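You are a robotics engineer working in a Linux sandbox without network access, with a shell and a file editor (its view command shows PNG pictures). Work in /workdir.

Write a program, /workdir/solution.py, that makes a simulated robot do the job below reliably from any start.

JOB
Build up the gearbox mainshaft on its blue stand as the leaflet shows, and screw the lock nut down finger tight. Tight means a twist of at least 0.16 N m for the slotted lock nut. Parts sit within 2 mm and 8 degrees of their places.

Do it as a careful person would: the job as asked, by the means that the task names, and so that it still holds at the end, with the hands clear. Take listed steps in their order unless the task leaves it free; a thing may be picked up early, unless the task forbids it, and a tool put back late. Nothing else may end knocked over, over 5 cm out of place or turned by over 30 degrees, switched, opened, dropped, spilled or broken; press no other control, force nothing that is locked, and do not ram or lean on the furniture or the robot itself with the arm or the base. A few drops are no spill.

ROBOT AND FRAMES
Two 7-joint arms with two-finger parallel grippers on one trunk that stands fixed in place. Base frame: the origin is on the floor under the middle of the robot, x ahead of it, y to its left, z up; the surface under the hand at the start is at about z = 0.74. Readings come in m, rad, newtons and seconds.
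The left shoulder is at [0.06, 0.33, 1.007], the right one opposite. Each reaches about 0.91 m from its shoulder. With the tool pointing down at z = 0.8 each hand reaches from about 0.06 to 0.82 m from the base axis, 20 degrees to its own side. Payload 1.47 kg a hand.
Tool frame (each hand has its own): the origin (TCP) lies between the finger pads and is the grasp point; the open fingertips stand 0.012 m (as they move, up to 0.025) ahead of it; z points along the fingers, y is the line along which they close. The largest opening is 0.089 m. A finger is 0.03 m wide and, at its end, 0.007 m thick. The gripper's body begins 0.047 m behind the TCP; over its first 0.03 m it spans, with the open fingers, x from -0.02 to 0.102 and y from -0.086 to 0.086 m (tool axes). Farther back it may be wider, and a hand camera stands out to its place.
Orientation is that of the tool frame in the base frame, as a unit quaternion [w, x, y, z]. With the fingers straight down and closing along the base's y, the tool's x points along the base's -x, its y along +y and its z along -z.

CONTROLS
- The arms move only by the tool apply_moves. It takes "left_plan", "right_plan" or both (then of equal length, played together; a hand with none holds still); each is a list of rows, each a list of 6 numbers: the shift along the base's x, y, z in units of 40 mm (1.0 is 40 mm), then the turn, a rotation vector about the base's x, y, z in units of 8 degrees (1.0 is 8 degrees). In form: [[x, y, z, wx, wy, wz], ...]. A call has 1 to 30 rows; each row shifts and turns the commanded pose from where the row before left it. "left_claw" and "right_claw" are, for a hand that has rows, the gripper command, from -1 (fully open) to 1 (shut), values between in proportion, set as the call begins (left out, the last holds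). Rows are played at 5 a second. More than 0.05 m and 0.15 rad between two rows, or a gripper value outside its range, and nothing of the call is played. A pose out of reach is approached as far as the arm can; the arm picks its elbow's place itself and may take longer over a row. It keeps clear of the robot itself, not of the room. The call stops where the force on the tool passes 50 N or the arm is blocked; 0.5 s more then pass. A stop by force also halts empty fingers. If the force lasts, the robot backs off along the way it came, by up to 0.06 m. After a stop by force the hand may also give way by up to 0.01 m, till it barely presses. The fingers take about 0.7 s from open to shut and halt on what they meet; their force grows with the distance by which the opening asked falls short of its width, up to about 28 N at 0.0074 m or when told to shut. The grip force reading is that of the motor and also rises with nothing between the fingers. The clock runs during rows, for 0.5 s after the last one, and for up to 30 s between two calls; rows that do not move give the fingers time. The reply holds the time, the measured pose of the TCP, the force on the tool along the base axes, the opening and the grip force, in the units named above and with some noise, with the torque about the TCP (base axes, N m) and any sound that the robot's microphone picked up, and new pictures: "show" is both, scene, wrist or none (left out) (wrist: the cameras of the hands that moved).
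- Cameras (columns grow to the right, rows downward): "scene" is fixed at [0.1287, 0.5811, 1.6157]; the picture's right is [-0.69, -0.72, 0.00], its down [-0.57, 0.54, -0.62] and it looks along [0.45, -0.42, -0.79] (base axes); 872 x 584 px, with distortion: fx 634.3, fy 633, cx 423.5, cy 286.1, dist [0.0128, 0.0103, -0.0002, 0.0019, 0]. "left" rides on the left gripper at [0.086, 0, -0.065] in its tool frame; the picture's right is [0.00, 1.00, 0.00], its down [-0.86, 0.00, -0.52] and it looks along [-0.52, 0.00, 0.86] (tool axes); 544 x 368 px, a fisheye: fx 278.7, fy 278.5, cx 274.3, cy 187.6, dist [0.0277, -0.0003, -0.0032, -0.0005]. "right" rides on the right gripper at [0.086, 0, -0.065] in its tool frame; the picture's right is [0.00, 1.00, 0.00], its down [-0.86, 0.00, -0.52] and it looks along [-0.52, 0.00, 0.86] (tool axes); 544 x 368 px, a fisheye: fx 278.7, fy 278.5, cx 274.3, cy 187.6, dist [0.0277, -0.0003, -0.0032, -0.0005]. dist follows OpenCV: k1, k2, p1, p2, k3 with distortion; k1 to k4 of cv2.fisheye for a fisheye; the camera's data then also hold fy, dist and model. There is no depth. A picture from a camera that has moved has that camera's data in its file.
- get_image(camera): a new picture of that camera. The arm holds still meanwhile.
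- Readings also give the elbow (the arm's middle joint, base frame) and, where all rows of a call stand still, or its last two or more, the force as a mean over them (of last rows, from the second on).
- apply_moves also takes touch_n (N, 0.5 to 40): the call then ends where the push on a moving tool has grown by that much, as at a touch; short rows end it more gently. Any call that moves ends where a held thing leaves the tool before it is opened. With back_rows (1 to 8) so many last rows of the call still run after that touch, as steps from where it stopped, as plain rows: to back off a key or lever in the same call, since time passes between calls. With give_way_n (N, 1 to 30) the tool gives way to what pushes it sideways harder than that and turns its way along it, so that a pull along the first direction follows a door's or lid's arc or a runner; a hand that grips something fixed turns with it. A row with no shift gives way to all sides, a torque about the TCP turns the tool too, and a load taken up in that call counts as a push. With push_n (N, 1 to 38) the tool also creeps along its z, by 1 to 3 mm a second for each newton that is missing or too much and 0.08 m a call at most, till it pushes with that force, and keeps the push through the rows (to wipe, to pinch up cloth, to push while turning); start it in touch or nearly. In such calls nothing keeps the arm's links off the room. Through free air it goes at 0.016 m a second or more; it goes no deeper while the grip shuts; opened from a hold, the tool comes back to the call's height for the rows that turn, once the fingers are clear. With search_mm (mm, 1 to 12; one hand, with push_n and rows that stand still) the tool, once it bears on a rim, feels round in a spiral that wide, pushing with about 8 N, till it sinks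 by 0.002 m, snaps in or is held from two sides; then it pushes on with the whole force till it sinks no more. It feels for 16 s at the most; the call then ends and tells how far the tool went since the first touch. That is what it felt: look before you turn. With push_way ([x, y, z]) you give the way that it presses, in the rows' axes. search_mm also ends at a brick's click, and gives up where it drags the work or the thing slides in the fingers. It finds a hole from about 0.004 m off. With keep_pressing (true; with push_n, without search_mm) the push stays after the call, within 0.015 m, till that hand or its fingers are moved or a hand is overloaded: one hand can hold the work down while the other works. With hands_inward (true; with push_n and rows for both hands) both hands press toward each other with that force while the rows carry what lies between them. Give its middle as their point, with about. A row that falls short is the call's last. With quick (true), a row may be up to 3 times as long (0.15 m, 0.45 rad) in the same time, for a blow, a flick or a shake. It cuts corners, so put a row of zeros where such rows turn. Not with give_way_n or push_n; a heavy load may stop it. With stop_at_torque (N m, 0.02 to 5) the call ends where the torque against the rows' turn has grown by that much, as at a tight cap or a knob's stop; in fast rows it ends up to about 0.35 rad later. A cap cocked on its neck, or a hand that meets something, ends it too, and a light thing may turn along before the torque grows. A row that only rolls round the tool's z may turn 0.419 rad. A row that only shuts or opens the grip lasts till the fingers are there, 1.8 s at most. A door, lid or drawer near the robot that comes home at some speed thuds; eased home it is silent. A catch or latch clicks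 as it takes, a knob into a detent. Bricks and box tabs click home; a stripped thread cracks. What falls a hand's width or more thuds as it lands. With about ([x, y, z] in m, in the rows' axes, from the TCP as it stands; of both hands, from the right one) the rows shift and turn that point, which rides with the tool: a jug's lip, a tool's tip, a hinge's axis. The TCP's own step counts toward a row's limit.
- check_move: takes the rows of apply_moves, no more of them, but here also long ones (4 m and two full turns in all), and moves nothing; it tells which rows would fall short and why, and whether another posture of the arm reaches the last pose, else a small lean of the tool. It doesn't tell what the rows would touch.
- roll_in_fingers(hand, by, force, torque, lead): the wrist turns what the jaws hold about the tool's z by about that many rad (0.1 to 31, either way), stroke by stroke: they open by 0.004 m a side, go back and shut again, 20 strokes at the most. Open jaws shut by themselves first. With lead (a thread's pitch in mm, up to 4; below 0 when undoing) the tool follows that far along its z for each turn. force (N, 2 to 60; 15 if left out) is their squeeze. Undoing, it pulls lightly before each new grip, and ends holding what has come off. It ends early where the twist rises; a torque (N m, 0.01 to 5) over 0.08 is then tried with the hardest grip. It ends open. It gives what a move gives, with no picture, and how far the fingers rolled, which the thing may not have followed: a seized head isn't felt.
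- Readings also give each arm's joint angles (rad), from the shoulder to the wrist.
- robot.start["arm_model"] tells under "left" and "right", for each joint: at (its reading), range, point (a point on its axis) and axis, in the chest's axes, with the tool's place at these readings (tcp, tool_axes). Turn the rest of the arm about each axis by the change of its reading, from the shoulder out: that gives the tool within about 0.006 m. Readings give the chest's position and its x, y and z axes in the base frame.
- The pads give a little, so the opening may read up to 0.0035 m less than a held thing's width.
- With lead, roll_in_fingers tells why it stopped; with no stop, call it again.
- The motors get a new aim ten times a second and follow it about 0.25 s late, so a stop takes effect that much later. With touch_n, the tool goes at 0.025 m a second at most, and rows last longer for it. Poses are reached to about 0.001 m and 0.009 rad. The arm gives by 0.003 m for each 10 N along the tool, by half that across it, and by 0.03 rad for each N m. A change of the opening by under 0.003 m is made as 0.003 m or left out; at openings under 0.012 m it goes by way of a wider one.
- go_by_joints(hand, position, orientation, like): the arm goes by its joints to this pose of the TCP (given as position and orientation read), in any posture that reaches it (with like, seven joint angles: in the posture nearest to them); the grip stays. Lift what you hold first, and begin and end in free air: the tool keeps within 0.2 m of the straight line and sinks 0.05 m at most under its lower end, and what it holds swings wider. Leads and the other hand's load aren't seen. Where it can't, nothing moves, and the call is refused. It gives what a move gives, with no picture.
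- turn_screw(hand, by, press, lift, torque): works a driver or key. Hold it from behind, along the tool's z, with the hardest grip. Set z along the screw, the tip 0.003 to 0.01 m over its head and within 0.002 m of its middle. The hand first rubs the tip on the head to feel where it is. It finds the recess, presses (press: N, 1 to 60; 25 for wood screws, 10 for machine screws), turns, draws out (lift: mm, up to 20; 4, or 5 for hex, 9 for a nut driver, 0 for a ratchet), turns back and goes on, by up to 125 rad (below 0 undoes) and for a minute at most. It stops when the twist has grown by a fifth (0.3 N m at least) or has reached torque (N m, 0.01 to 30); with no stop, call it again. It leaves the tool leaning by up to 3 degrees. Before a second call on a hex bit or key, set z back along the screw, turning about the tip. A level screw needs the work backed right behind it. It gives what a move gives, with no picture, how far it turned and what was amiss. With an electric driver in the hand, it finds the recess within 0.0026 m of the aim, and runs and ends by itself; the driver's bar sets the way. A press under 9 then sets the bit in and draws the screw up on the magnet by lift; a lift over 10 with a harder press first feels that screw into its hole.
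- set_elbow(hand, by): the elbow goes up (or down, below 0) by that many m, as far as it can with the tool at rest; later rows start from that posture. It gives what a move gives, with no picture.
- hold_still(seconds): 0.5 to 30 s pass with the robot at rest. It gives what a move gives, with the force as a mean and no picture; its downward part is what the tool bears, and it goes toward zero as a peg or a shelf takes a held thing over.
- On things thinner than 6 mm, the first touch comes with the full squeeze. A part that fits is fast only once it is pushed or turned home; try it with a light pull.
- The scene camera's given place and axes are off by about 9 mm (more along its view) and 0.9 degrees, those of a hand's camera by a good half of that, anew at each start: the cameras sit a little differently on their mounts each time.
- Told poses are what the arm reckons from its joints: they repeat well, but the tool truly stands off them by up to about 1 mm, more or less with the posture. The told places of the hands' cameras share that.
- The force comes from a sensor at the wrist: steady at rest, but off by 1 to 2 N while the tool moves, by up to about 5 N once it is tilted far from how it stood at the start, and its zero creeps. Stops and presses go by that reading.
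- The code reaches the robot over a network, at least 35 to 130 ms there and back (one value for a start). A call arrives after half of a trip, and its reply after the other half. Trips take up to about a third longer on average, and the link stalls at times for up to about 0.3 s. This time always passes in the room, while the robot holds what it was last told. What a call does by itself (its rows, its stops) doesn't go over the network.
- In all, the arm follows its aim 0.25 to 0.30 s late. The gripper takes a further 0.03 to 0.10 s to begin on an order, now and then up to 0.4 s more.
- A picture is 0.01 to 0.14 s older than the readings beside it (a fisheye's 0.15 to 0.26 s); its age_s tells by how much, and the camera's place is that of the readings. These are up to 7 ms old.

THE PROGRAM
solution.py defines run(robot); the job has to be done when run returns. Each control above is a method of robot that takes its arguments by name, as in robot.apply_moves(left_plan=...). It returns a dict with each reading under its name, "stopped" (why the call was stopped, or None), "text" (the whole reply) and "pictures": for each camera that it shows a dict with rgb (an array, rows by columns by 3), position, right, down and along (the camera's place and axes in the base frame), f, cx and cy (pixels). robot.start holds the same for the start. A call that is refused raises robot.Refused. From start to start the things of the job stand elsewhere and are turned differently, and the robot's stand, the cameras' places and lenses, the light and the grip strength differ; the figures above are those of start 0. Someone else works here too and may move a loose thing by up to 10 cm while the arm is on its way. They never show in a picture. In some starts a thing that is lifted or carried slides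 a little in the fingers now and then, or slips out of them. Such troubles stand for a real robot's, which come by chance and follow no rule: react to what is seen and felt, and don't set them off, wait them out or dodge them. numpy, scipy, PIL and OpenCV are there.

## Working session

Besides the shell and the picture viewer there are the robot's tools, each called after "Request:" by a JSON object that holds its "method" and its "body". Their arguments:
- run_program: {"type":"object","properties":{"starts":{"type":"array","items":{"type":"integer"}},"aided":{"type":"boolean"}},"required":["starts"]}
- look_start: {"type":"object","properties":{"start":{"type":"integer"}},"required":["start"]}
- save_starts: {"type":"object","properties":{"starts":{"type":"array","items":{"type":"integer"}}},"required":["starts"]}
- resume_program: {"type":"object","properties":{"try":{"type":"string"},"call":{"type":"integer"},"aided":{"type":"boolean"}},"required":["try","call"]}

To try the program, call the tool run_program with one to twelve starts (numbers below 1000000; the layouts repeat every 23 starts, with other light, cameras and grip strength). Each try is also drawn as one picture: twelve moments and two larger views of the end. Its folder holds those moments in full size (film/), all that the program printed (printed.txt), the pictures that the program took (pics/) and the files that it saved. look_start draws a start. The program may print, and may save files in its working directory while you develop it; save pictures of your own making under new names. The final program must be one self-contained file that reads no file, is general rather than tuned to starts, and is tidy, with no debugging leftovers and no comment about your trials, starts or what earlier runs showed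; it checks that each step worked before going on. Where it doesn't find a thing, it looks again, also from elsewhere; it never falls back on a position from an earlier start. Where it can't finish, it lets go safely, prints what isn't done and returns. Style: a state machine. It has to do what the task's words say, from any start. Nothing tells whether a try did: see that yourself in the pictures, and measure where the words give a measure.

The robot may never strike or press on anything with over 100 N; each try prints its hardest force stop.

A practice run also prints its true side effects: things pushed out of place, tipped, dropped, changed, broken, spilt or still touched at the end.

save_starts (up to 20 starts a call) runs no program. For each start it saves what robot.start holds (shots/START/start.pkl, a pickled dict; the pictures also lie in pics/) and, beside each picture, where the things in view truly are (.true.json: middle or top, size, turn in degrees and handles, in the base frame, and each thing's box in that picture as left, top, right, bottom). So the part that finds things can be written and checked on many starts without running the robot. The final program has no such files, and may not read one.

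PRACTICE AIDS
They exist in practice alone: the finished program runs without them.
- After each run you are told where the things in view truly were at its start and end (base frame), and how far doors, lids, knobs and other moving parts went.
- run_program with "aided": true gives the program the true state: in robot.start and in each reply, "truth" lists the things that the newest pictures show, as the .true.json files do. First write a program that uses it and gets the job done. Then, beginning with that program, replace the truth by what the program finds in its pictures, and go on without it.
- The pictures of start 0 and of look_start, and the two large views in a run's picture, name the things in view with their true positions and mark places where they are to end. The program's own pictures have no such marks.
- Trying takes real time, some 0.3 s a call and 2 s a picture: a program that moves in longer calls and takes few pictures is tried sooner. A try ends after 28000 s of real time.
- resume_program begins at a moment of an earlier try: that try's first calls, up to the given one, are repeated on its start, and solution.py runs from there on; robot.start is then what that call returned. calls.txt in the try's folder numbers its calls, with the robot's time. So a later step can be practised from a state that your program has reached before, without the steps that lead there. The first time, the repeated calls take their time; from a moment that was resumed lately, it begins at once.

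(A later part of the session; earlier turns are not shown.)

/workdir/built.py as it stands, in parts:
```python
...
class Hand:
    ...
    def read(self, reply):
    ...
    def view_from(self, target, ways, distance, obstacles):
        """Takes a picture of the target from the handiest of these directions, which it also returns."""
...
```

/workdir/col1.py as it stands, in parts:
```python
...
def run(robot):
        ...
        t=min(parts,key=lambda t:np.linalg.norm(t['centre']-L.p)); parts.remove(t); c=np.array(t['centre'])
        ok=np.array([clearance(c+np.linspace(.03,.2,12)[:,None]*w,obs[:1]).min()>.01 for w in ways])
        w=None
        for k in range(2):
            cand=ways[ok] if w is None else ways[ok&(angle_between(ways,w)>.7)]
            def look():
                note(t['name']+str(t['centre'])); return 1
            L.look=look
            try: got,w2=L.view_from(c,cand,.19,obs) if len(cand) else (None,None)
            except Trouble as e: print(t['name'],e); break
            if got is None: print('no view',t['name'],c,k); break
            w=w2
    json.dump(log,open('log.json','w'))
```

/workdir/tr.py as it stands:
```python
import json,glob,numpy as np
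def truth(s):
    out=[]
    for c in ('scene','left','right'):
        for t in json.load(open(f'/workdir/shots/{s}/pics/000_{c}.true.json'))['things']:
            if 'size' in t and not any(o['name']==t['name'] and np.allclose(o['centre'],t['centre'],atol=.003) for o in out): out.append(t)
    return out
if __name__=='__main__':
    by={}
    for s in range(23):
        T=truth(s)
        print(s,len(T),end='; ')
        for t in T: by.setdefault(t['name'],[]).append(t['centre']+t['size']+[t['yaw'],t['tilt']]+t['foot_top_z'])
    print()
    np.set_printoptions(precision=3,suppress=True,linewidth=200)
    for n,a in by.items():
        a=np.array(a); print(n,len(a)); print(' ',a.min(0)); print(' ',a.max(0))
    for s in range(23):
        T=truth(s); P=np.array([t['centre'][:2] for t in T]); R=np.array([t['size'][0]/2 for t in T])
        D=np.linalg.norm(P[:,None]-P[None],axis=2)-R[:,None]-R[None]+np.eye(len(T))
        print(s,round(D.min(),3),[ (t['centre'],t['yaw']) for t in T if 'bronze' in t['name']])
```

Request:
{"method": "run_program", "body": {"starts": [0,1,2,3,4,5,6,7,8,9,10,11], "aided": true}}

```text
start 0: the program ran to its end; ended at 150 s after 134 calls; force stops 0; side effects: none; picture: runs/018_start0/film.png
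truly, at the start (base frame, m): bronze thrust washer middle [0.569, -0.072, 0.759], turned -88.0 degrees; large needle bearing middle [0.499, -0.073, 0.761], turned 48.0 degrees; large gear middle [0.42, 0.412, 0.753], turned 16.0 degrees; brass synchro ring middle [0.649, 0.021, 0.761], turned -88.0 degrees; splined hub middle [0.68, 0.441, 0.756], turned 151.0 degrees; grooved sleeve middle [0.558, 0.226, 0.75], turned 153.0 degrees; brass synchro ring middle [0.652, -0.069, 0.761], turned -88.0 degrees; small needle bearing middle [0.474, 0.151, 0.752], turned 167.0 degrees; medium gear middle [0.822, 0.471, 0.752], turned 168.0 degrees; black spacer middle [0.565, 0.118, 0.747], turned 68.0 degrees; small gear middle [0.354, 0.231, 0.749], turned 14.0 degrees; ball bearing middle [0.734, 0.143, 0.746], turned -108.0 degrees; steel washer middle [0.434, -0.078, 0.759], turned -88.0 degrees; slotted lock nut middle [0.712, 0.26, 0.746], turned 101.0 degrees
truly, at the end (base frame, m): bronze thrust washer middle [0.569, -0.072, 0.759], turned -88.0 degrees; large needle bearing middle [0.499, -0.073, 0.761], turned 48.0 degrees; large gear middle [0.42, 0.412, 0.753], turned 16.0 degrees; brass synchro ring middle [0.649, 0.021, 0.761], turned -88.0 degrees; splined hub middle [0.68, 0.441, 0.756], turned 151.0 degrees; grooved sleeve middle [0.558, 0.226, 0.75], turned 153.0 degrees; brass synchro ring middle [0.652, -0.069, 0.761], turned -88.0 degrees; small needle bearing middle [0.418, 0.182, 0.752], turned 169.0 degrees; medium gear middle [0.822, 0.471, 0.752], turned 168.0 degrees; black spacer middle [0.565, 0.118, 0.747], turned 68.0 degrees; small gear middle [0.354, 0.231, 0.749], turned 14.0 degrees; ball bearing middle [0.734, 0.143, 0.746], turned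 -108.0 degrees; steel washer middle [0.434, -0.078, 0.759], turned -88.0 degrees; slotted lock nut middle [0.712, 0.26, 0.746], turned 101.0 degrees; parts board middle [0.542, -0.028, 0.751], turned -88.0 degrees; yellow hose middle [0.558, -0.343, 0.743]

start 1: the program ran to its end; ended at 128 s after 125 calls; force stops 0; side effects: none; picture: runs/018_start1/film.png
truly, at the start (base frame, m): bronze thrust washer middle [0.609, -0.153, 0.759], turned -99.0 degrees; large needle bearing middle [0.582, 0.005, 0.757], turned 49.0 degrees; large gear middle [0.56, 0.412, 0.761], turned -24.0 degrees; brass synchro ring middle [0.706, -0.078, 0.761], turned -99.0 degrees; splined hub middle [0.526, 0.162, 0.748], turned -155.0 degrees; grooved sleeve middle [0.466, 0.313, 0.758], turned 26.0 degrees; brass synchro ring middle [0.691, -0.167, 0.761], turned -99.0 degrees; small needle bearing middle [0.752, 0.109, 0.752], turned -143.0 degrees; medium gear middle [0.588, 0.282, 0.76], turned 49.0 degrees; black spacer middle [0.711, 0.048, 0.747], turned -92.0 degrees; small gear middle [0.859, 0.371, 0.749], turned -23.0 degrees; ball bearing middle [0.545, 0.074, 0.746], turned -122.0 degrees; steel washer middle [0.476, -0.131, 0.759], turned -99.0 degrees; slotted lock nut middle [0.624, 0.193, 0.751], turned 17.0 degrees
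truly, at the end (base frame, m): bronze thrust washer middle [0.609, -0.153, 0.759], turned -99.0 degrees; large needle bearing middle [0.582, 0.005, 0.757], turned 49.0 degrees; large gear middle [0.56, 0.412, 0.761], turned -24.0 degrees; brass synchro ring middle [0.706, -0.078, 0.761], turned -99.0 degrees; splined hub middle [0.526, 0.162, 0.748], turned -155.0 degrees; grooved sleeve middle [0.466, 0.313, 0.758], turned 26.0 degrees; brass synchro ring middle [0.691, -0.167, 0.761], turned -99.0 degrees; small needle bearing middle [0.752, 0.109, 0.752], turned -143.0 degrees; medium gear middle [0.588, 0.282, 0.76], turned 49.0 degrees; black spacer middle [0.711, 0.048, 0.747], turned -92.0 degrees; small gear middle [0.859, 0.371, 0.749], turned -23.0 degrees; ball bearing middle [0.545, 0.074, 0.746], turned -122.0 degrees; steel washer middle [0.476, -0.131, 0.759], turned -99.0 degrees; slotted lock nut middle [0.624, 0.193, 0.751], turned 17.0 degrees; parts board middle [0.611, 0.345, 0.751], turned -84.0 degrees; leaflet middle [0.887, 0.109, 0.873], turned -89.0 degrees
no view small needle bearing [0.752 0.109 0.752] 0

start 2: the program ran to its end; ended at 134 s after 128 calls; force stops 0; side effects: none; picture: runs/018_start2/film.png
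truly, at the start (base frame, m): bronze thrust washer middle [0.617, -0.1, 0.759], turned -100.0 degrees; large needle bearing middle [0.738, 0.16, 0.753], turned -77.0 degrees; large gear middle [0.671, 0.454, 0.761], turned 103.0 degrees; brass synchro ring middle [0.714, -0.026, 0.761], turned -100.0 degrees; splined hub middle [0.526, 0.179, 0.748], turned -88.0 degrees; grooved sleeve middle [0.472, 0.344, 0.756], turned 165.0 degrees; brass synchro ring middle [0.698, -0.115, 0.761], turned -100.0 degrees; small needle bearing middle [0.658, 0.019, 0.76], turned 146.0 degrees; medium gear middle [0.367, 0.38, 0.752], turned 93.0 degrees; black spacer middle [0.616, -0.164, 0.752], turned -1.0 degrees; small gear middle [0.771, 0.469, 0.757], turned -38.0 degrees; ball bearing middle [0.436, 0.143, 0.746], turned -37.0 degrees; steel washer middle [0.484, -0.076, 0.759], turned -100.0 degrees; slotted lock nut middle [0.63, 0.245, 0.746], turned 18.0 degrees
truly, at the end (base frame, m): bronze thrust washer middle [0.617, -0.1, 0.759], turned -100.0 degrees; large needle bearing middle [0.738, 0.16, 0.753], turned -77.0 degrees; large gear middle [0.671, 0.454, 0.761], turned 103.0 degrees; brass synchro ring middle [0.714, -0.026, 0.761], turned -100.0 degrees; splined hub middle [0.526, 0.179, 0.748], turned -88.0 degrees; grooved sleeve middle [0.472, 0.344, 0.756], turned 165.0 degrees; brass synchro ring middle [0.698, -0.115, 0.761], turned -100.0 degrees; small needle bearing middle [0.658, 0.019, 0.76], turned 146.0 degrees; medium gear middle [0.367, 0.38, 0.752], turned 93.0 degrees; black spacer middle [0.616, -0.164, 0.752], turned -1.0 degrees; small gear middle [0.771, 0.469, 0.757], turned -38.0 degrees; ball bearing middle [0.436, 0.143, 0.746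], turned -37.0 degrees; steel washer middle [0.484, -0.076, 0.759], turned -100.0 degrees; slotted lock nut middle [0.63, 0.245, 0.746], turned 18.0 degrees; parts board middle [0.635, 0.377, 0.751], turned -90.0 degrees; leaflet middle [0.914, 0.166, 0.873], turned -88.0 degrees
no view slotted lock nut [0.63  0.245 0.746] 1
no view large needle bearing [0.738 0.16  0.753] 1

start 3: the program ran to its end; ended at 130 s after 123 calls; force stops 0; side effects: none; picture: runs/018_start3/film.png
truly, at the start (base frame, m): bronze thrust washer middle [0.66, -0.068, 0.759], turned -90.0 degrees; large needle bearing middle [0.416, 0.133, 0.753], turned 128.0 degrees; large gear middle [0.768, 0.474, 0.759], turned 97.0 degrees; brass synchro ring middle [0.743, 0.022, 0.761], turned -90.0 degrees; splined hub middle [0.491, 0.194, 0.748], turned 95.0 degrees; grooved sleeve middle [0.735, 0.204, 0.75], turned 113.0 degrees; brass synchro ring middle [0.743, -0.068, 0.761], turned -90.0 degrees; small needle bearing middle [0.552, 0.198, 0.752], turned 170.0 degrees; medium gear middle [0.587, 0.548, 0.752], turned 172.0 degrees; black spacer middle [0.702, -0.161, 0.747], turned -108.0 degrees; small gear middle [0.472, 0.268, 0.756], turned 150.0 degrees; ball bearing middle [0.585, -0.104, 0.754], turned -2.0 degrees; steel washer middle [0.525, -0.068, 0.759], turned -90.0 degrees; slotted lock nut middle [0.615, 0.348, 0.754], turned -170.0 degrees
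truly, at the end (base frame, m): bronze thrust washer middle [0.66, -0.068, 0.759], turned -90.0 degrees; large needle bearing middle [0.416, 0.133, 0.753], turned 128.0 degrees; large gear middle [0.768, 0.474, 0.759], turned 97.0 degrees; brass synchro ring middle [0.743, 0.022, 0.761], turned -90.0 degrees; splined hub middle [0.491, 0.194, 0.748], turned 95.0 degrees; grooved sleeve middle [0.735, 0.204, 0.75], turned 113.0 degrees; brass synchro ring middle [0.743, -0.068, 0.761], turned -90.0 degrees; small needle bearing middle [0.552, 0.198, 0.752], turned 170.0 degrees; medium gear middle [0.587, 0.548, 0.752], turned 172.0 degrees; black spacer middle [0.702, -0.161, 0.747], turned -108.0 degrees; small gear middle [0.472, 0.268, 0.756], turned 150.0 degrees; ball bearing middle [0.585, -0.104, 0.754], turned -2.0 degrees; steel washer middle [0.525, -0.068, 0.759], turned -90.0 degrees; slotted lock nut middle [0.615, 0.348, 0.754], turned -170.0 degrees; parts board middle [0.611, 0.374, 0.751], turned -89.0 degrees
no view grooved sleeve [0.735 0.204 0.75 ] 0

start 4: the program ran to its end; ended at 124 s after 124 calls; force stops 0; side effects: none; picture: runs/018_start4/film.png
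truly, at the start (base frame, m): bronze thrust washer middle [0.53, -0.125, 0.759], turned -93.0 degrees; large needle bearing middle [0.452, 0.141, 0.753], turned -167.0 degrees; large gear middle [0.545, 0.167, 0.753], turned 94.0 degrees; brass synchro ring middle [0.617, -0.039, 0.761], turned -93.0 degrees; splined hub middle [0.471, 0.376, 0.753], turned -88.0 degrees; grooved sleeve middle [0.766, 0.121, 0.75], turned 125.0 degrees; brass synchro ring middle [0.613, -0.129, 0.761], turned -93.0 degrees; small needle bearing middle [0.374, 0.017, 0.76], turned 35.0 degrees; medium gear middle [0.656, 0.464, 0.752], turned 25.0 degrees; black spacer middle [0.434, -0.039, 0.755], turned 26.0 degrees; small gear middle [0.526, 0.457, 0.749], turned 134.0 degrees; ball bearing middle [0.627, -0.263, 0.746], turned -11.0 degrees; steel washer middle [0.395, -0.118, 0.759], turned -93.0 degrees; slotted lock nut middle [0.764, 0.462, 0.746], turned -18.0 degrees; parts board middle [0.507, -0.079, 0.751], turned -93.0 degrees
truly, at the end (base frame, m): bronze thrust washer middle [0.53, -0.125, 0.759], turned -93.0 degrees; large needle bearing middle [0.452, 0.141, 0.753], turned -167.0 degrees; large gear middle [0.545, 0.167, 0.753], turned 94.0 degrees; brass synchro ring middle [0.617, -0.039, 0.761], turned -93.0 degrees; splined hub middle [0.471, 0.376, 0.753], turned -88.0 degrees; grooved sleeve middle [0.766, 0.121, 0.75], turned 125.0 degrees; brass synchro ring middle [0.613, -0.129, 0.761], turned -93.0 degrees; small needle bearing middle [0.374, 0.017, 0.76], turned 35.0 degrees; medium gear middle [0.656, 0.464, 0.752], turned 25.0 degrees; black spacer middle [0.434, -0.039, 0.755], turned 26.0 degrees; small gear middle [0.526, 0.457, 0.749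], turned 134.0 degrees; ball bearing middle [0.627, -0.263, 0.746], turned -11.0 degrees; steel washer middle [0.395, -0.118, 0.759], turned -93.0 degrees; slotted lock nut middle [0.764, 0.462, 0.746], turned -18.0 degrees; parts board middle [0.635, 0.327, 0.751], turned -90.0 degrees; leaflet middle [0.925, 0.134, 0.873], turned -92.0 degrees
no view grooved sleeve [0.766 0.121 0.75 ] 0

start 5: the program ran to its end; ended at 128 s after 117 calls; force stops 0; side effects: none; picture: runs/018_start5/film.png
truly, at the start (base frame, m): bronze thrust washer middle [0.66, -0.168, 0.759], turned -90.0 degrees; large needle bearing middle [0.397, 0.101, 0.753], turned -140.0 degrees; large gear middle [0.742, 0.253, 0.761], turned 96.0 degrees; brass synchro ring middle [0.743, -0.078, 0.761], turned -90.0 degrees; splined hub middle [0.494, 0.062, 0.748], turned -11.0 degrees; grooved sleeve middle [0.746, 0.158, 0.755], turned 45.0 degrees; brass synchro ring middle [0.743, -0.168, 0.761], turned -90.0 degrees; small needle bearing middle [0.727, 0.032, 0.752], turned 159.0 degrees; medium gear middle [0.61, 0.437, 0.752], turned 169.0 degrees; black spacer middle [0.614, 0.004, 0.747], turned -116.0 degrees; small gear middle [0.412, 0.217, 0.749], turned -125.0 degrees; ball bearing middle [0.749, -0.272, 0.746], turned -47.0 degrees; steel washer middle [0.525, -0.168, 0.759], turned -90.0 degrees; slotted lock nut middle [0.653, 0.246, 0.754], turned 33.0 degrees; yellow hose middle [0.558, -0.443, 0.743]
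truly, at the end (base frame, m): bronze thrust washer middle [0.66, -0.168, 0.759], turned -90.0 degrees; large needle bearing middle [0.397, 0.101, 0.753], turned -140.0 degrees; large gear middle [0.742, 0.253, 0.761], turned 96.0 degrees; brass synchro ring middle [0.743, -0.078, 0.761], turned -90.0 degrees; splined hub middle [0.494, 0.062, 0.748], turned -11.0 degrees; grooved sleeve middle [0.746, 0.158, 0.755], turned 45.0 degrees; brass synchro ring middle [0.743, -0.168, 0.761], turned -90.0 degrees; small needle bearing middle [0.727, 0.032, 0.752], turned 159.0 degrees; medium gear middle [0.61, 0.437, 0.752], turned 169.0 degrees; black spacer middle [0.614, 0.004, 0.747], turned -116.0 degrees; small gear middle [0.412, 0.217, 0.749], turned -125.0 degrees; ball bearing middle [0.749, -0.272, 0.746], turned -47.0 degrees; steel washer middle [0.525, -0.168, 0.759], turned -90.0 degrees; slotted lock nut middle [0.653, 0.246, 0.754], turned 33.0 degrees; parts board middle [0.635, 0.277, 0.751], turned -90.0 degrees
no view ball bearing [ 0.749 -0.272  0.746] 0
no view small needle bearing [0.727 0.032 0.752] 1
no view grooved sleeve [0.746 0.158 0.755] 1

start 6: the program ran to its end; ended at 122 s after 121 calls; force stops 0; side effects: none; picture: runs/018_start6/film.png
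truly, at the start (base frame, m): bronze thrust washer middle [0.612, -0.171, 0.759], turned -92.0 degrees; large needle bearing middle [0.703, -0.276, 0.753], turned -24.0 degrees; large gear middle [0.674, 0.334, 0.761], turned 69.0 degrees; brass synchro ring middle [0.697, -0.084, 0.761], turned -92.0 degrees; splined hub middle [0.622, 0.462, 0.748], turned 164.0 degrees; grooved sleeve middle [0.527, 0.058, 0.75], turned 33.0 degrees; brass synchro ring middle [0.695, -0.174, 0.761], turned -92.0 degrees; small needle bearing middle [0.559, -0.049, 0.76], turned 72.0 degrees; medium gear middle [0.578, 0.309, 0.76], turned 36.0 degrees; black spacer middle [0.746, 0.132, 0.747], turned -103.0 degrees; small gear middle [0.627, 0.17, 0.755], turned 130.0 degrees; ball bearing middle [0.755, 0.049, 0.746], turned 57.0 degrees; steel washer middle [0.477, -0.167, 0.759], turned -92.0 degrees; slotted lock nut middle [0.468, 0.18, 0.746], turned 143.0 degrees
truly, at the end (base frame, m): bronze thrust washer middle [0.612, -0.171, 0.759], turned -92.0 degrees; large needle bearing middle [0.703, -0.276, 0.753], turned -24.0 degrees; large gear middle [0.674, 0.334, 0.761], turned 69.0 degrees; brass synchro ring middle [0.697, -0.084, 0.761], turned -92.0 degrees; splined hub middle [0.622, 0.462, 0.748], turned 164.0 degrees; grooved sleeve middle [0.527, 0.058, 0.75], turned 33.0 degrees; brass synchro ring middle [0.695, -0.174, 0.761], turned -92.0 degrees; small needle bearing middle [0.559, -0.049, 0.76], turned 72.0 degrees; medium gear middle [0.578, 0.309, 0.76], turned 36.0 degrees; black spacer middle [0.746, 0.132, 0.747], turned -103.0 degrees; small gear middle [0.627, 0.17, 0.755], turned 130.0 degrees; ball bearing middle [0.755, 0.049, 0.746],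 turned 57.0 degrees; steel washer middle [0.477, -0.167, 0.759], turned -92.0 degrees; slotted lock nut middle [0.468, 0.18, 0.746], turned 143.0 degrees; parts board middle [0.635, 0.277, 0.751], turned -90.0 degrees; leaflet middle [0.93, 0.116, 0.873], turned -91.0 degrees
no view ball bearing [0.755 0.049 0.746] 0
no view black spacer [0.746 0.132 0.747] 1

start 7: the program ran to its end; ended at 140 s after 129 calls; force stops 0; side effects: none; picture: runs/018_start7/film.png
truly, at the start (base frame, m): bronze thrust washer middle [0.676, -0.086, 0.759], turned -88.0 degrees; large needle bearing middle [0.63, -0.154, 0.757], turned 173.0 degrees; large gear middle [0.706, 0.538, 0.758], turned 66.0 degrees; brass synchro ring middle [0.755, 0.007, 0.761], turned -88.0 degrees; splined hub middle [0.751, 0.228, 0.748], turned -39.0 degrees; grooved sleeve middle [0.645, 0.247, 0.757], turned -84.0 degrees; brass synchro ring middle [0.759, -0.083, 0.761], turned -88.0 degrees; small needle bearing middle [0.553, 0.122, 0.752], turned -164.0 degrees; medium gear middle [0.578, 0.396, 0.76], turned 77.0 degrees; black spacer middle [0.343, 0.065, 0.747], turned -150.0 degrees; small gear middle [0.536, 0.2, 0.749], turned -29.0 degrees; ball bearing middle [0.442, 0.154, 0.746], turned -7.0 degrees; steel washer middle [0.541, -0.091, 0.759], turned -88.0 degrees; slotted lock nut middle [0.727, 0.159, 0.746], turned 76.0 degrees
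truly, at the end (base frame, m): bronze thrust washer middle [0.676, -0.086, 0.759], turned -88.0 degrees; large needle bearing middle [0.63, -0.154, 0.757], turned 173.0 degrees; large gear middle [0.706, 0.538, 0.758], turned 66.0 degrees; brass synchro ring middle [0.755, 0.007, 0.761], turned -88.0 degrees; splined hub middle [0.751, 0.228, 0.748], turned -39.0 degrees; grooved sleeve middle [0.645, 0.247, 0.757], turned -84.0 degrees; brass synchro ring middle [0.759, -0.083, 0.761], turned -88.0 degrees; small needle bearing middle [0.553, 0.122, 0.752], turned -164.0 degrees; medium gear middle [0.578, 0.396, 0.76], turned 77.0 degrees; black spacer middle [0.343, 0.065, 0.747], turned -150.0 degrees; small gear middle [0.536, 0.2, 0.749], turned -29.0 degrees; ball bearing middle [0.442, 0.154, 0.746], turned -7.0 degrees; steel washer middle [0.541, -0.091, 0.759], turned -88.0 degrees; slotted lock nut middle [0.727, 0.159, 0.746], turned 76.0 degrees; parts board middle [0.649, -0.042, 0.751], turned -88.0 degrees; yellow hose plug middle [0.656, -0.317, 0.747], turned -90.0 degrees
no view splined hub [0.751 0.228 0.748] 1
no view slotted lock nut [0.727 0.159 0.746] 1

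start 8: the program ran to its end; ended at 126 s after 121 calls; force stops 0; side effects: none; picture: runs/018_start8/film.png
truly, at the start (base frame, m): bronze thrust washer middle [0.66, 0.032, 0.759], turned -90.0 degrees; large needle bearing middle [0.334, 0.13, 0.753], turned -88.0 degrees; large gear middle [0.438, 0.497, 0.753], turned 130.0 degrees; brass synchro ring middle [0.743, 0.122, 0.761], turned -90.0 degrees; splined hub middle [0.663, 0.554, 0.756], turned -175.0 degrees; grooved sleeve middle [0.546, 0.251, 0.75], turned 39.0 degrees; brass synchro ring middle [0.743, 0.032, 0.761], turned -90.0 degrees; small needle bearing middle [0.41, 0.196, 0.752], turned 162.0 degrees; medium gear middle [0.439, 0.366, 0.752], turned -11.0 degrees; black spacer middle [0.787, -0.049, 0.747], turned 11.0 degrees; small gear middle [0.769, 0.259, 0.749], turned 7.0 degrees; ball bearing middle [0.427, 0.278, 0.746], turned 10.0 degrees; steel washer middle [0.525, 0.032, 0.759], turned -90.0 degrees; slotted lock nut middle [0.725, 0.349, 0.746], turned 90.0 degrees
truly, at the end (base frame, m): bronze thrust washer middle [0.66, 0.032, 0.759], turned -90.0 degrees; large needle bearing middle [0.334, 0.13, 0.753], turned -88.0 degrees; large gear middle [0.438, 0.497, 0.753], turned 130.0 degrees; brass synchro ring middle [0.743, 0.122, 0.761], turned -90.0 degrees; splined hub middle [0.663, 0.554, 0.756], turned -175.0 degrees; grooved sleeve middle [0.546, 0.251, 0.75], turned 39.0 degrees; brass synchro ring middle [0.743, 0.032, 0.761], turned -90.0 degrees; small needle bearing middle [0.41, 0.196, 0.752], turned 162.0 degrees; medium gear middle [0.439, 0.366, 0.752], turned -11.0 degrees; black spacer middle [0.787, -0.049, 0.747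], turned 11.0 degrees; small gear middle [0.769, 0.259, 0.749], turned 7.0 degrees; ball bearing middle [0.427, 0.278, 0.746], turned 10.0 degrees; steel washer middle [0.525, 0.032, 0.759], turned -90.0 degrees; slotted lock nut middle [0.725, 0.349, 0.746], turned 90.0 degrees; parts board middle [0.635, 0.077, 0.751], turned -90.0 degrees; yellow hose middle [0.558, -0.243, 0.743]
no view small gear [0.769 0.259 0.749] 0
no view slotted lock nut [0.725 0.349 0.746] 1

start 9: the program ran to its end; ended at 125 s after 120 calls; force stops 0; side effects: none; picture: runs/018_start9/film.png
truly, at the start (base frame, m): bronze thrust washer middle [0.66, -0.118, 0.759], turned -90.0 degrees; large needle bearing middle [0.534, 0.056, 0.753], turned -140.0 degrees; large gear middle [0.765, 0.412, 0.761], turned 40.0 degrees; brass synchro ring middle [0.743, -0.028, 0.761], turned -90.0 degrees; splined hub middle [0.71, 0.157, 0.748], turned -3.0 degrees; grooved sleeve middle [0.555, 0.491, 0.75], turned -21.0 degrees; brass synchro ring middle [0.743, -0.118, 0.761], turned -90.0 degrees; small needle bearing middle [0.77, 0.088, 0.752], turned -108.0 degrees; medium gear middle [0.5, 0.165, 0.752], turned -90.0 degrees; black spacer middle [0.384, 0.044, 0.747], turned -152.0 degrees; small gear middle [0.505, 0.396, 0.757], turned 95.0 degrees; ball bearing middle [0.404, -0.085, 0.746], turned 136.0 degrees; steel washer middle [0.525, -0.118, 0.759], turned -90.0 degrees; slotted lock nut middle [0.461, 0.28, 0.746], turned 116.0 degrees
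truly, at the end (base frame, m): bronze thrust washer middle [0.66, -0.118, 0.759], turned -90.0 degrees; large needle bearing middle [0.534, 0.056, 0.753], turned -140.0 degrees; large gear middle [0.765, 0.412, 0.761], turned 40.0 degrees; brass synchro ring middle [0.743, -0.028, 0.761], turned -90.0 degrees; splined hub middle [0.71, 0.157, 0.748], turned -3.0 degrees; grooved sleeve middle [0.555, 0.491, 0.75], turned -21.0 degrees; brass synchro ring middle [0.743, -0.118, 0.761], turned -90.0 degrees; small needle bearing middle [0.77, 0.088, 0.752], turned -108.0 degrees; medium gear middle [0.5, 0.165, 0.752], turned -90.0 degrees; black spacer middle [0.384, 0.044, 0.747], turned -152.0 degrees; small gear middle [0.505, 0.396, 0.757], turned 95.0 degrees; ball bearing middle [0.404, -0.085, 0.746], turned 136.0 degrees; steel washer middle [0.525, -0.118, 0.759], turned -90.0 degrees; slotted lock nut middle [0.461, 0.28, 0.746], turned 116.0 degrees; parts board middle [0.635, -0.073, 0.751], turned -90.0 degrees; leaflet middle [0.917, 0.051, 0.873], turned -86.0 degrees
no view splined hub [0.71  0.157 0.748] 0
no view small needle bearing [0.77  0.088 0.752] 1

start 10: the program ran to its end; ended at 134 s after 126 calls; force stops 0; side effects: none; picture: runs/018_start10/film.png
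truly, at the start (base frame, m): bronze thrust washer middle [0.61, -0.115, 0.759], turned -98.0 degrees; large needle bearing middle [0.657, 0.086, 0.753], turned 95.0 degrees; large gear middle [0.846, 0.46, 0.753], turned 85.0 degrees; brass synchro ring middle [0.704, -0.037, 0.761], turned -98.0 degrees; splined hub middle [0.61, 0.285, 0.756], turned -176.0 degrees; grooved sleeve middle [0.617, 0.384, 0.758], turned -34.0 degrees; brass synchro ring middle [0.692, -0.126, 0.761], turned -98.0 degrees; small needle bearing middle [0.438, 0.117, 0.752], turned 99.0 degrees; medium gear middle [0.576, 0.166, 0.757], turned 75.0 degrees; black spacer middle [0.808, -0.164, 0.747], turned 159.0 degrees; small gear middle [0.434, 0.351, 0.749], turned 34.0 degrees; ball bearing middle [0.773, 0.126, 0.746], turned 95.0 degrees; steel washer middle [0.476, -0.096, 0.759], turned -98.0 degrees; slotted lock nut middle [0.536, 0.432, 0.754], turned 15.0 degrees
truly, at the end (base frame, m): bronze thrust washer middle [0.61, -0.115, 0.759], turned -98.0 degrees; large needle bearing middle [0.657, 0.086, 0.753], turned 95.0 degrees; large gear middle [0.846, 0.46, 0.753], turned 85.0 degrees; brass synchro ring middle [0.704, -0.037, 0.761], turned -98.0 degrees; splined hub middle [0.61, 0.285, 0.756], turned -176.0 degrees; grooved sleeve middle [0.617, 0.384, 0.758], turned -34.0 degrees; brass synchro ring middle [0.692, -0.126, 0.761], turned -98.0 degrees; small needle bearing middle [0.438, 0.117, 0.752], turned 99.0 degrees; medium gear middle [0.576, 0.166, 0.757], turned 75.0 degrees; black spacer middle [0.808, -0.164, 0.747], turned 159.0 degrees; small gear middle [0.434, 0.351, 0.749], turned 34.0 degrees; ball bearing middle [0.773, 0.126, 0.746], turned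 95.0 degrees; steel washer middle [0.476, -0.096, 0.759], turned -98.0 degrees; slotted lock nut middle [0.536, 0.432, 0.754], turned 15.0 degrees; parts board middle [0.635, 0.377, 0.751], turned -90.0 degrees; leaflet middle [0.922, 0.18, 0.873], turned -87.0 degrees
no view black spacer [ 0.808 -0.164  0.747] 0
no view ball bearing [0.773 0.126 0.746] 1

start 11: the program ran to its end; ended at 135 s after 130 calls; force stops 0; side effects: none; picture: runs/018_start11/film.png
truly, at the start (base frame, m): bronze thrust washer middle [0.673, -0.165, 0.759], turned -90.0 degrees; large needle bearing middle [0.564, 0.061, 0.756], turned -94.0 degrees; large gear middle [0.747, 0.056, 0.753], turned -180.0 degrees; brass synchro ring middle [0.756, -0.075, 0.761], turned -90.0 degrees; splined hub middle [0.624, 0.242, 0.756], turned 135.0 degrees; grooved sleeve middle [0.57, 0.453, 0.75], turned -53.0 degrees; brass synchro ring middle [0.756, -0.165, 0.761], turned -90.0 degrees; small needle bearing middle [0.535, -0.013, 0.756], turned -128.0 degrees; medium gear middle [0.52, 0.291, 0.76], turned -122.0 degrees; black spacer middle [0.531, 0.09, 0.747], turned -113.0 degrees; small gear middle [0.459, 0.04, 0.749], turned -94.0 degrees; ball bearing middle [0.411, -0.132, 0.746], turned -80.0 degrees; steel washer middle [0.538, -0.165, 0.759], turned -90.0 degrees; slotted lock nut middle [0.509, 0.148, 0.754], turned -170.0 degrees
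truly, at the end (base frame, m): bronze thrust washer middle [0.673, -0.165, 0.759], turned -90.0 degrees; large needle bearing middle [0.564, 0.061, 0.756], turned -94.0 degrees; large gear middle [0.747, 0.056, 0.753], turned -180.0 degrees; brass synchro ring middle [0.756, -0.075, 0.761], turned -90.0 degrees; splined hub middle [0.624, 0.242, 0.756], turned 135.0 degrees; grooved sleeve middle [0.57, 0.453, 0.75], turned -53.0 degrees; brass synchro ring middle [0.756, -0.165, 0.761], turned -90.0 degrees; small needle bearing middle [0.535, -0.013, 0.756], turned -128.0 degrees; medium gear middle [0.52, 0.291, 0.76], turned -122.0 degrees; black spacer middle [0.531, 0.09, 0.747], turned -113.0 degrees; small gear middle [0.459, 0.04, 0.749], turned -94.0 degrees; ball bearing middle [0.411, -0.132, 0.746], turned -80.0 degrees; steel washer middle [0.538, -0.165, 0.759], turned -90.0 degrees; slotted lock nut middle [0.509, 0.148, 0.754], turned -170.0 degrees; parts board middle [0.612, 0.246, 0.751], turned -90.0 degrees
no view large gear [0.747 0.056 0.753] 1
```

```bash
cd /workdir; python3 - <<'E'
s=open('col1.py').read()
s=s.replace("""            try: got,w2=L.view_from(c,cand,.19,obs) if len(cand) else (None,None)
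""","""            try:
                got,w2=L.view_from(c,cand,.19,obs) if len(cand) else (None,None)
                if got is None and len(cand): got,w2=L.view_from(c,cand,.27,obs)
""")
open('col1.py','w').write(s)
E
```

```text
(no output)
```

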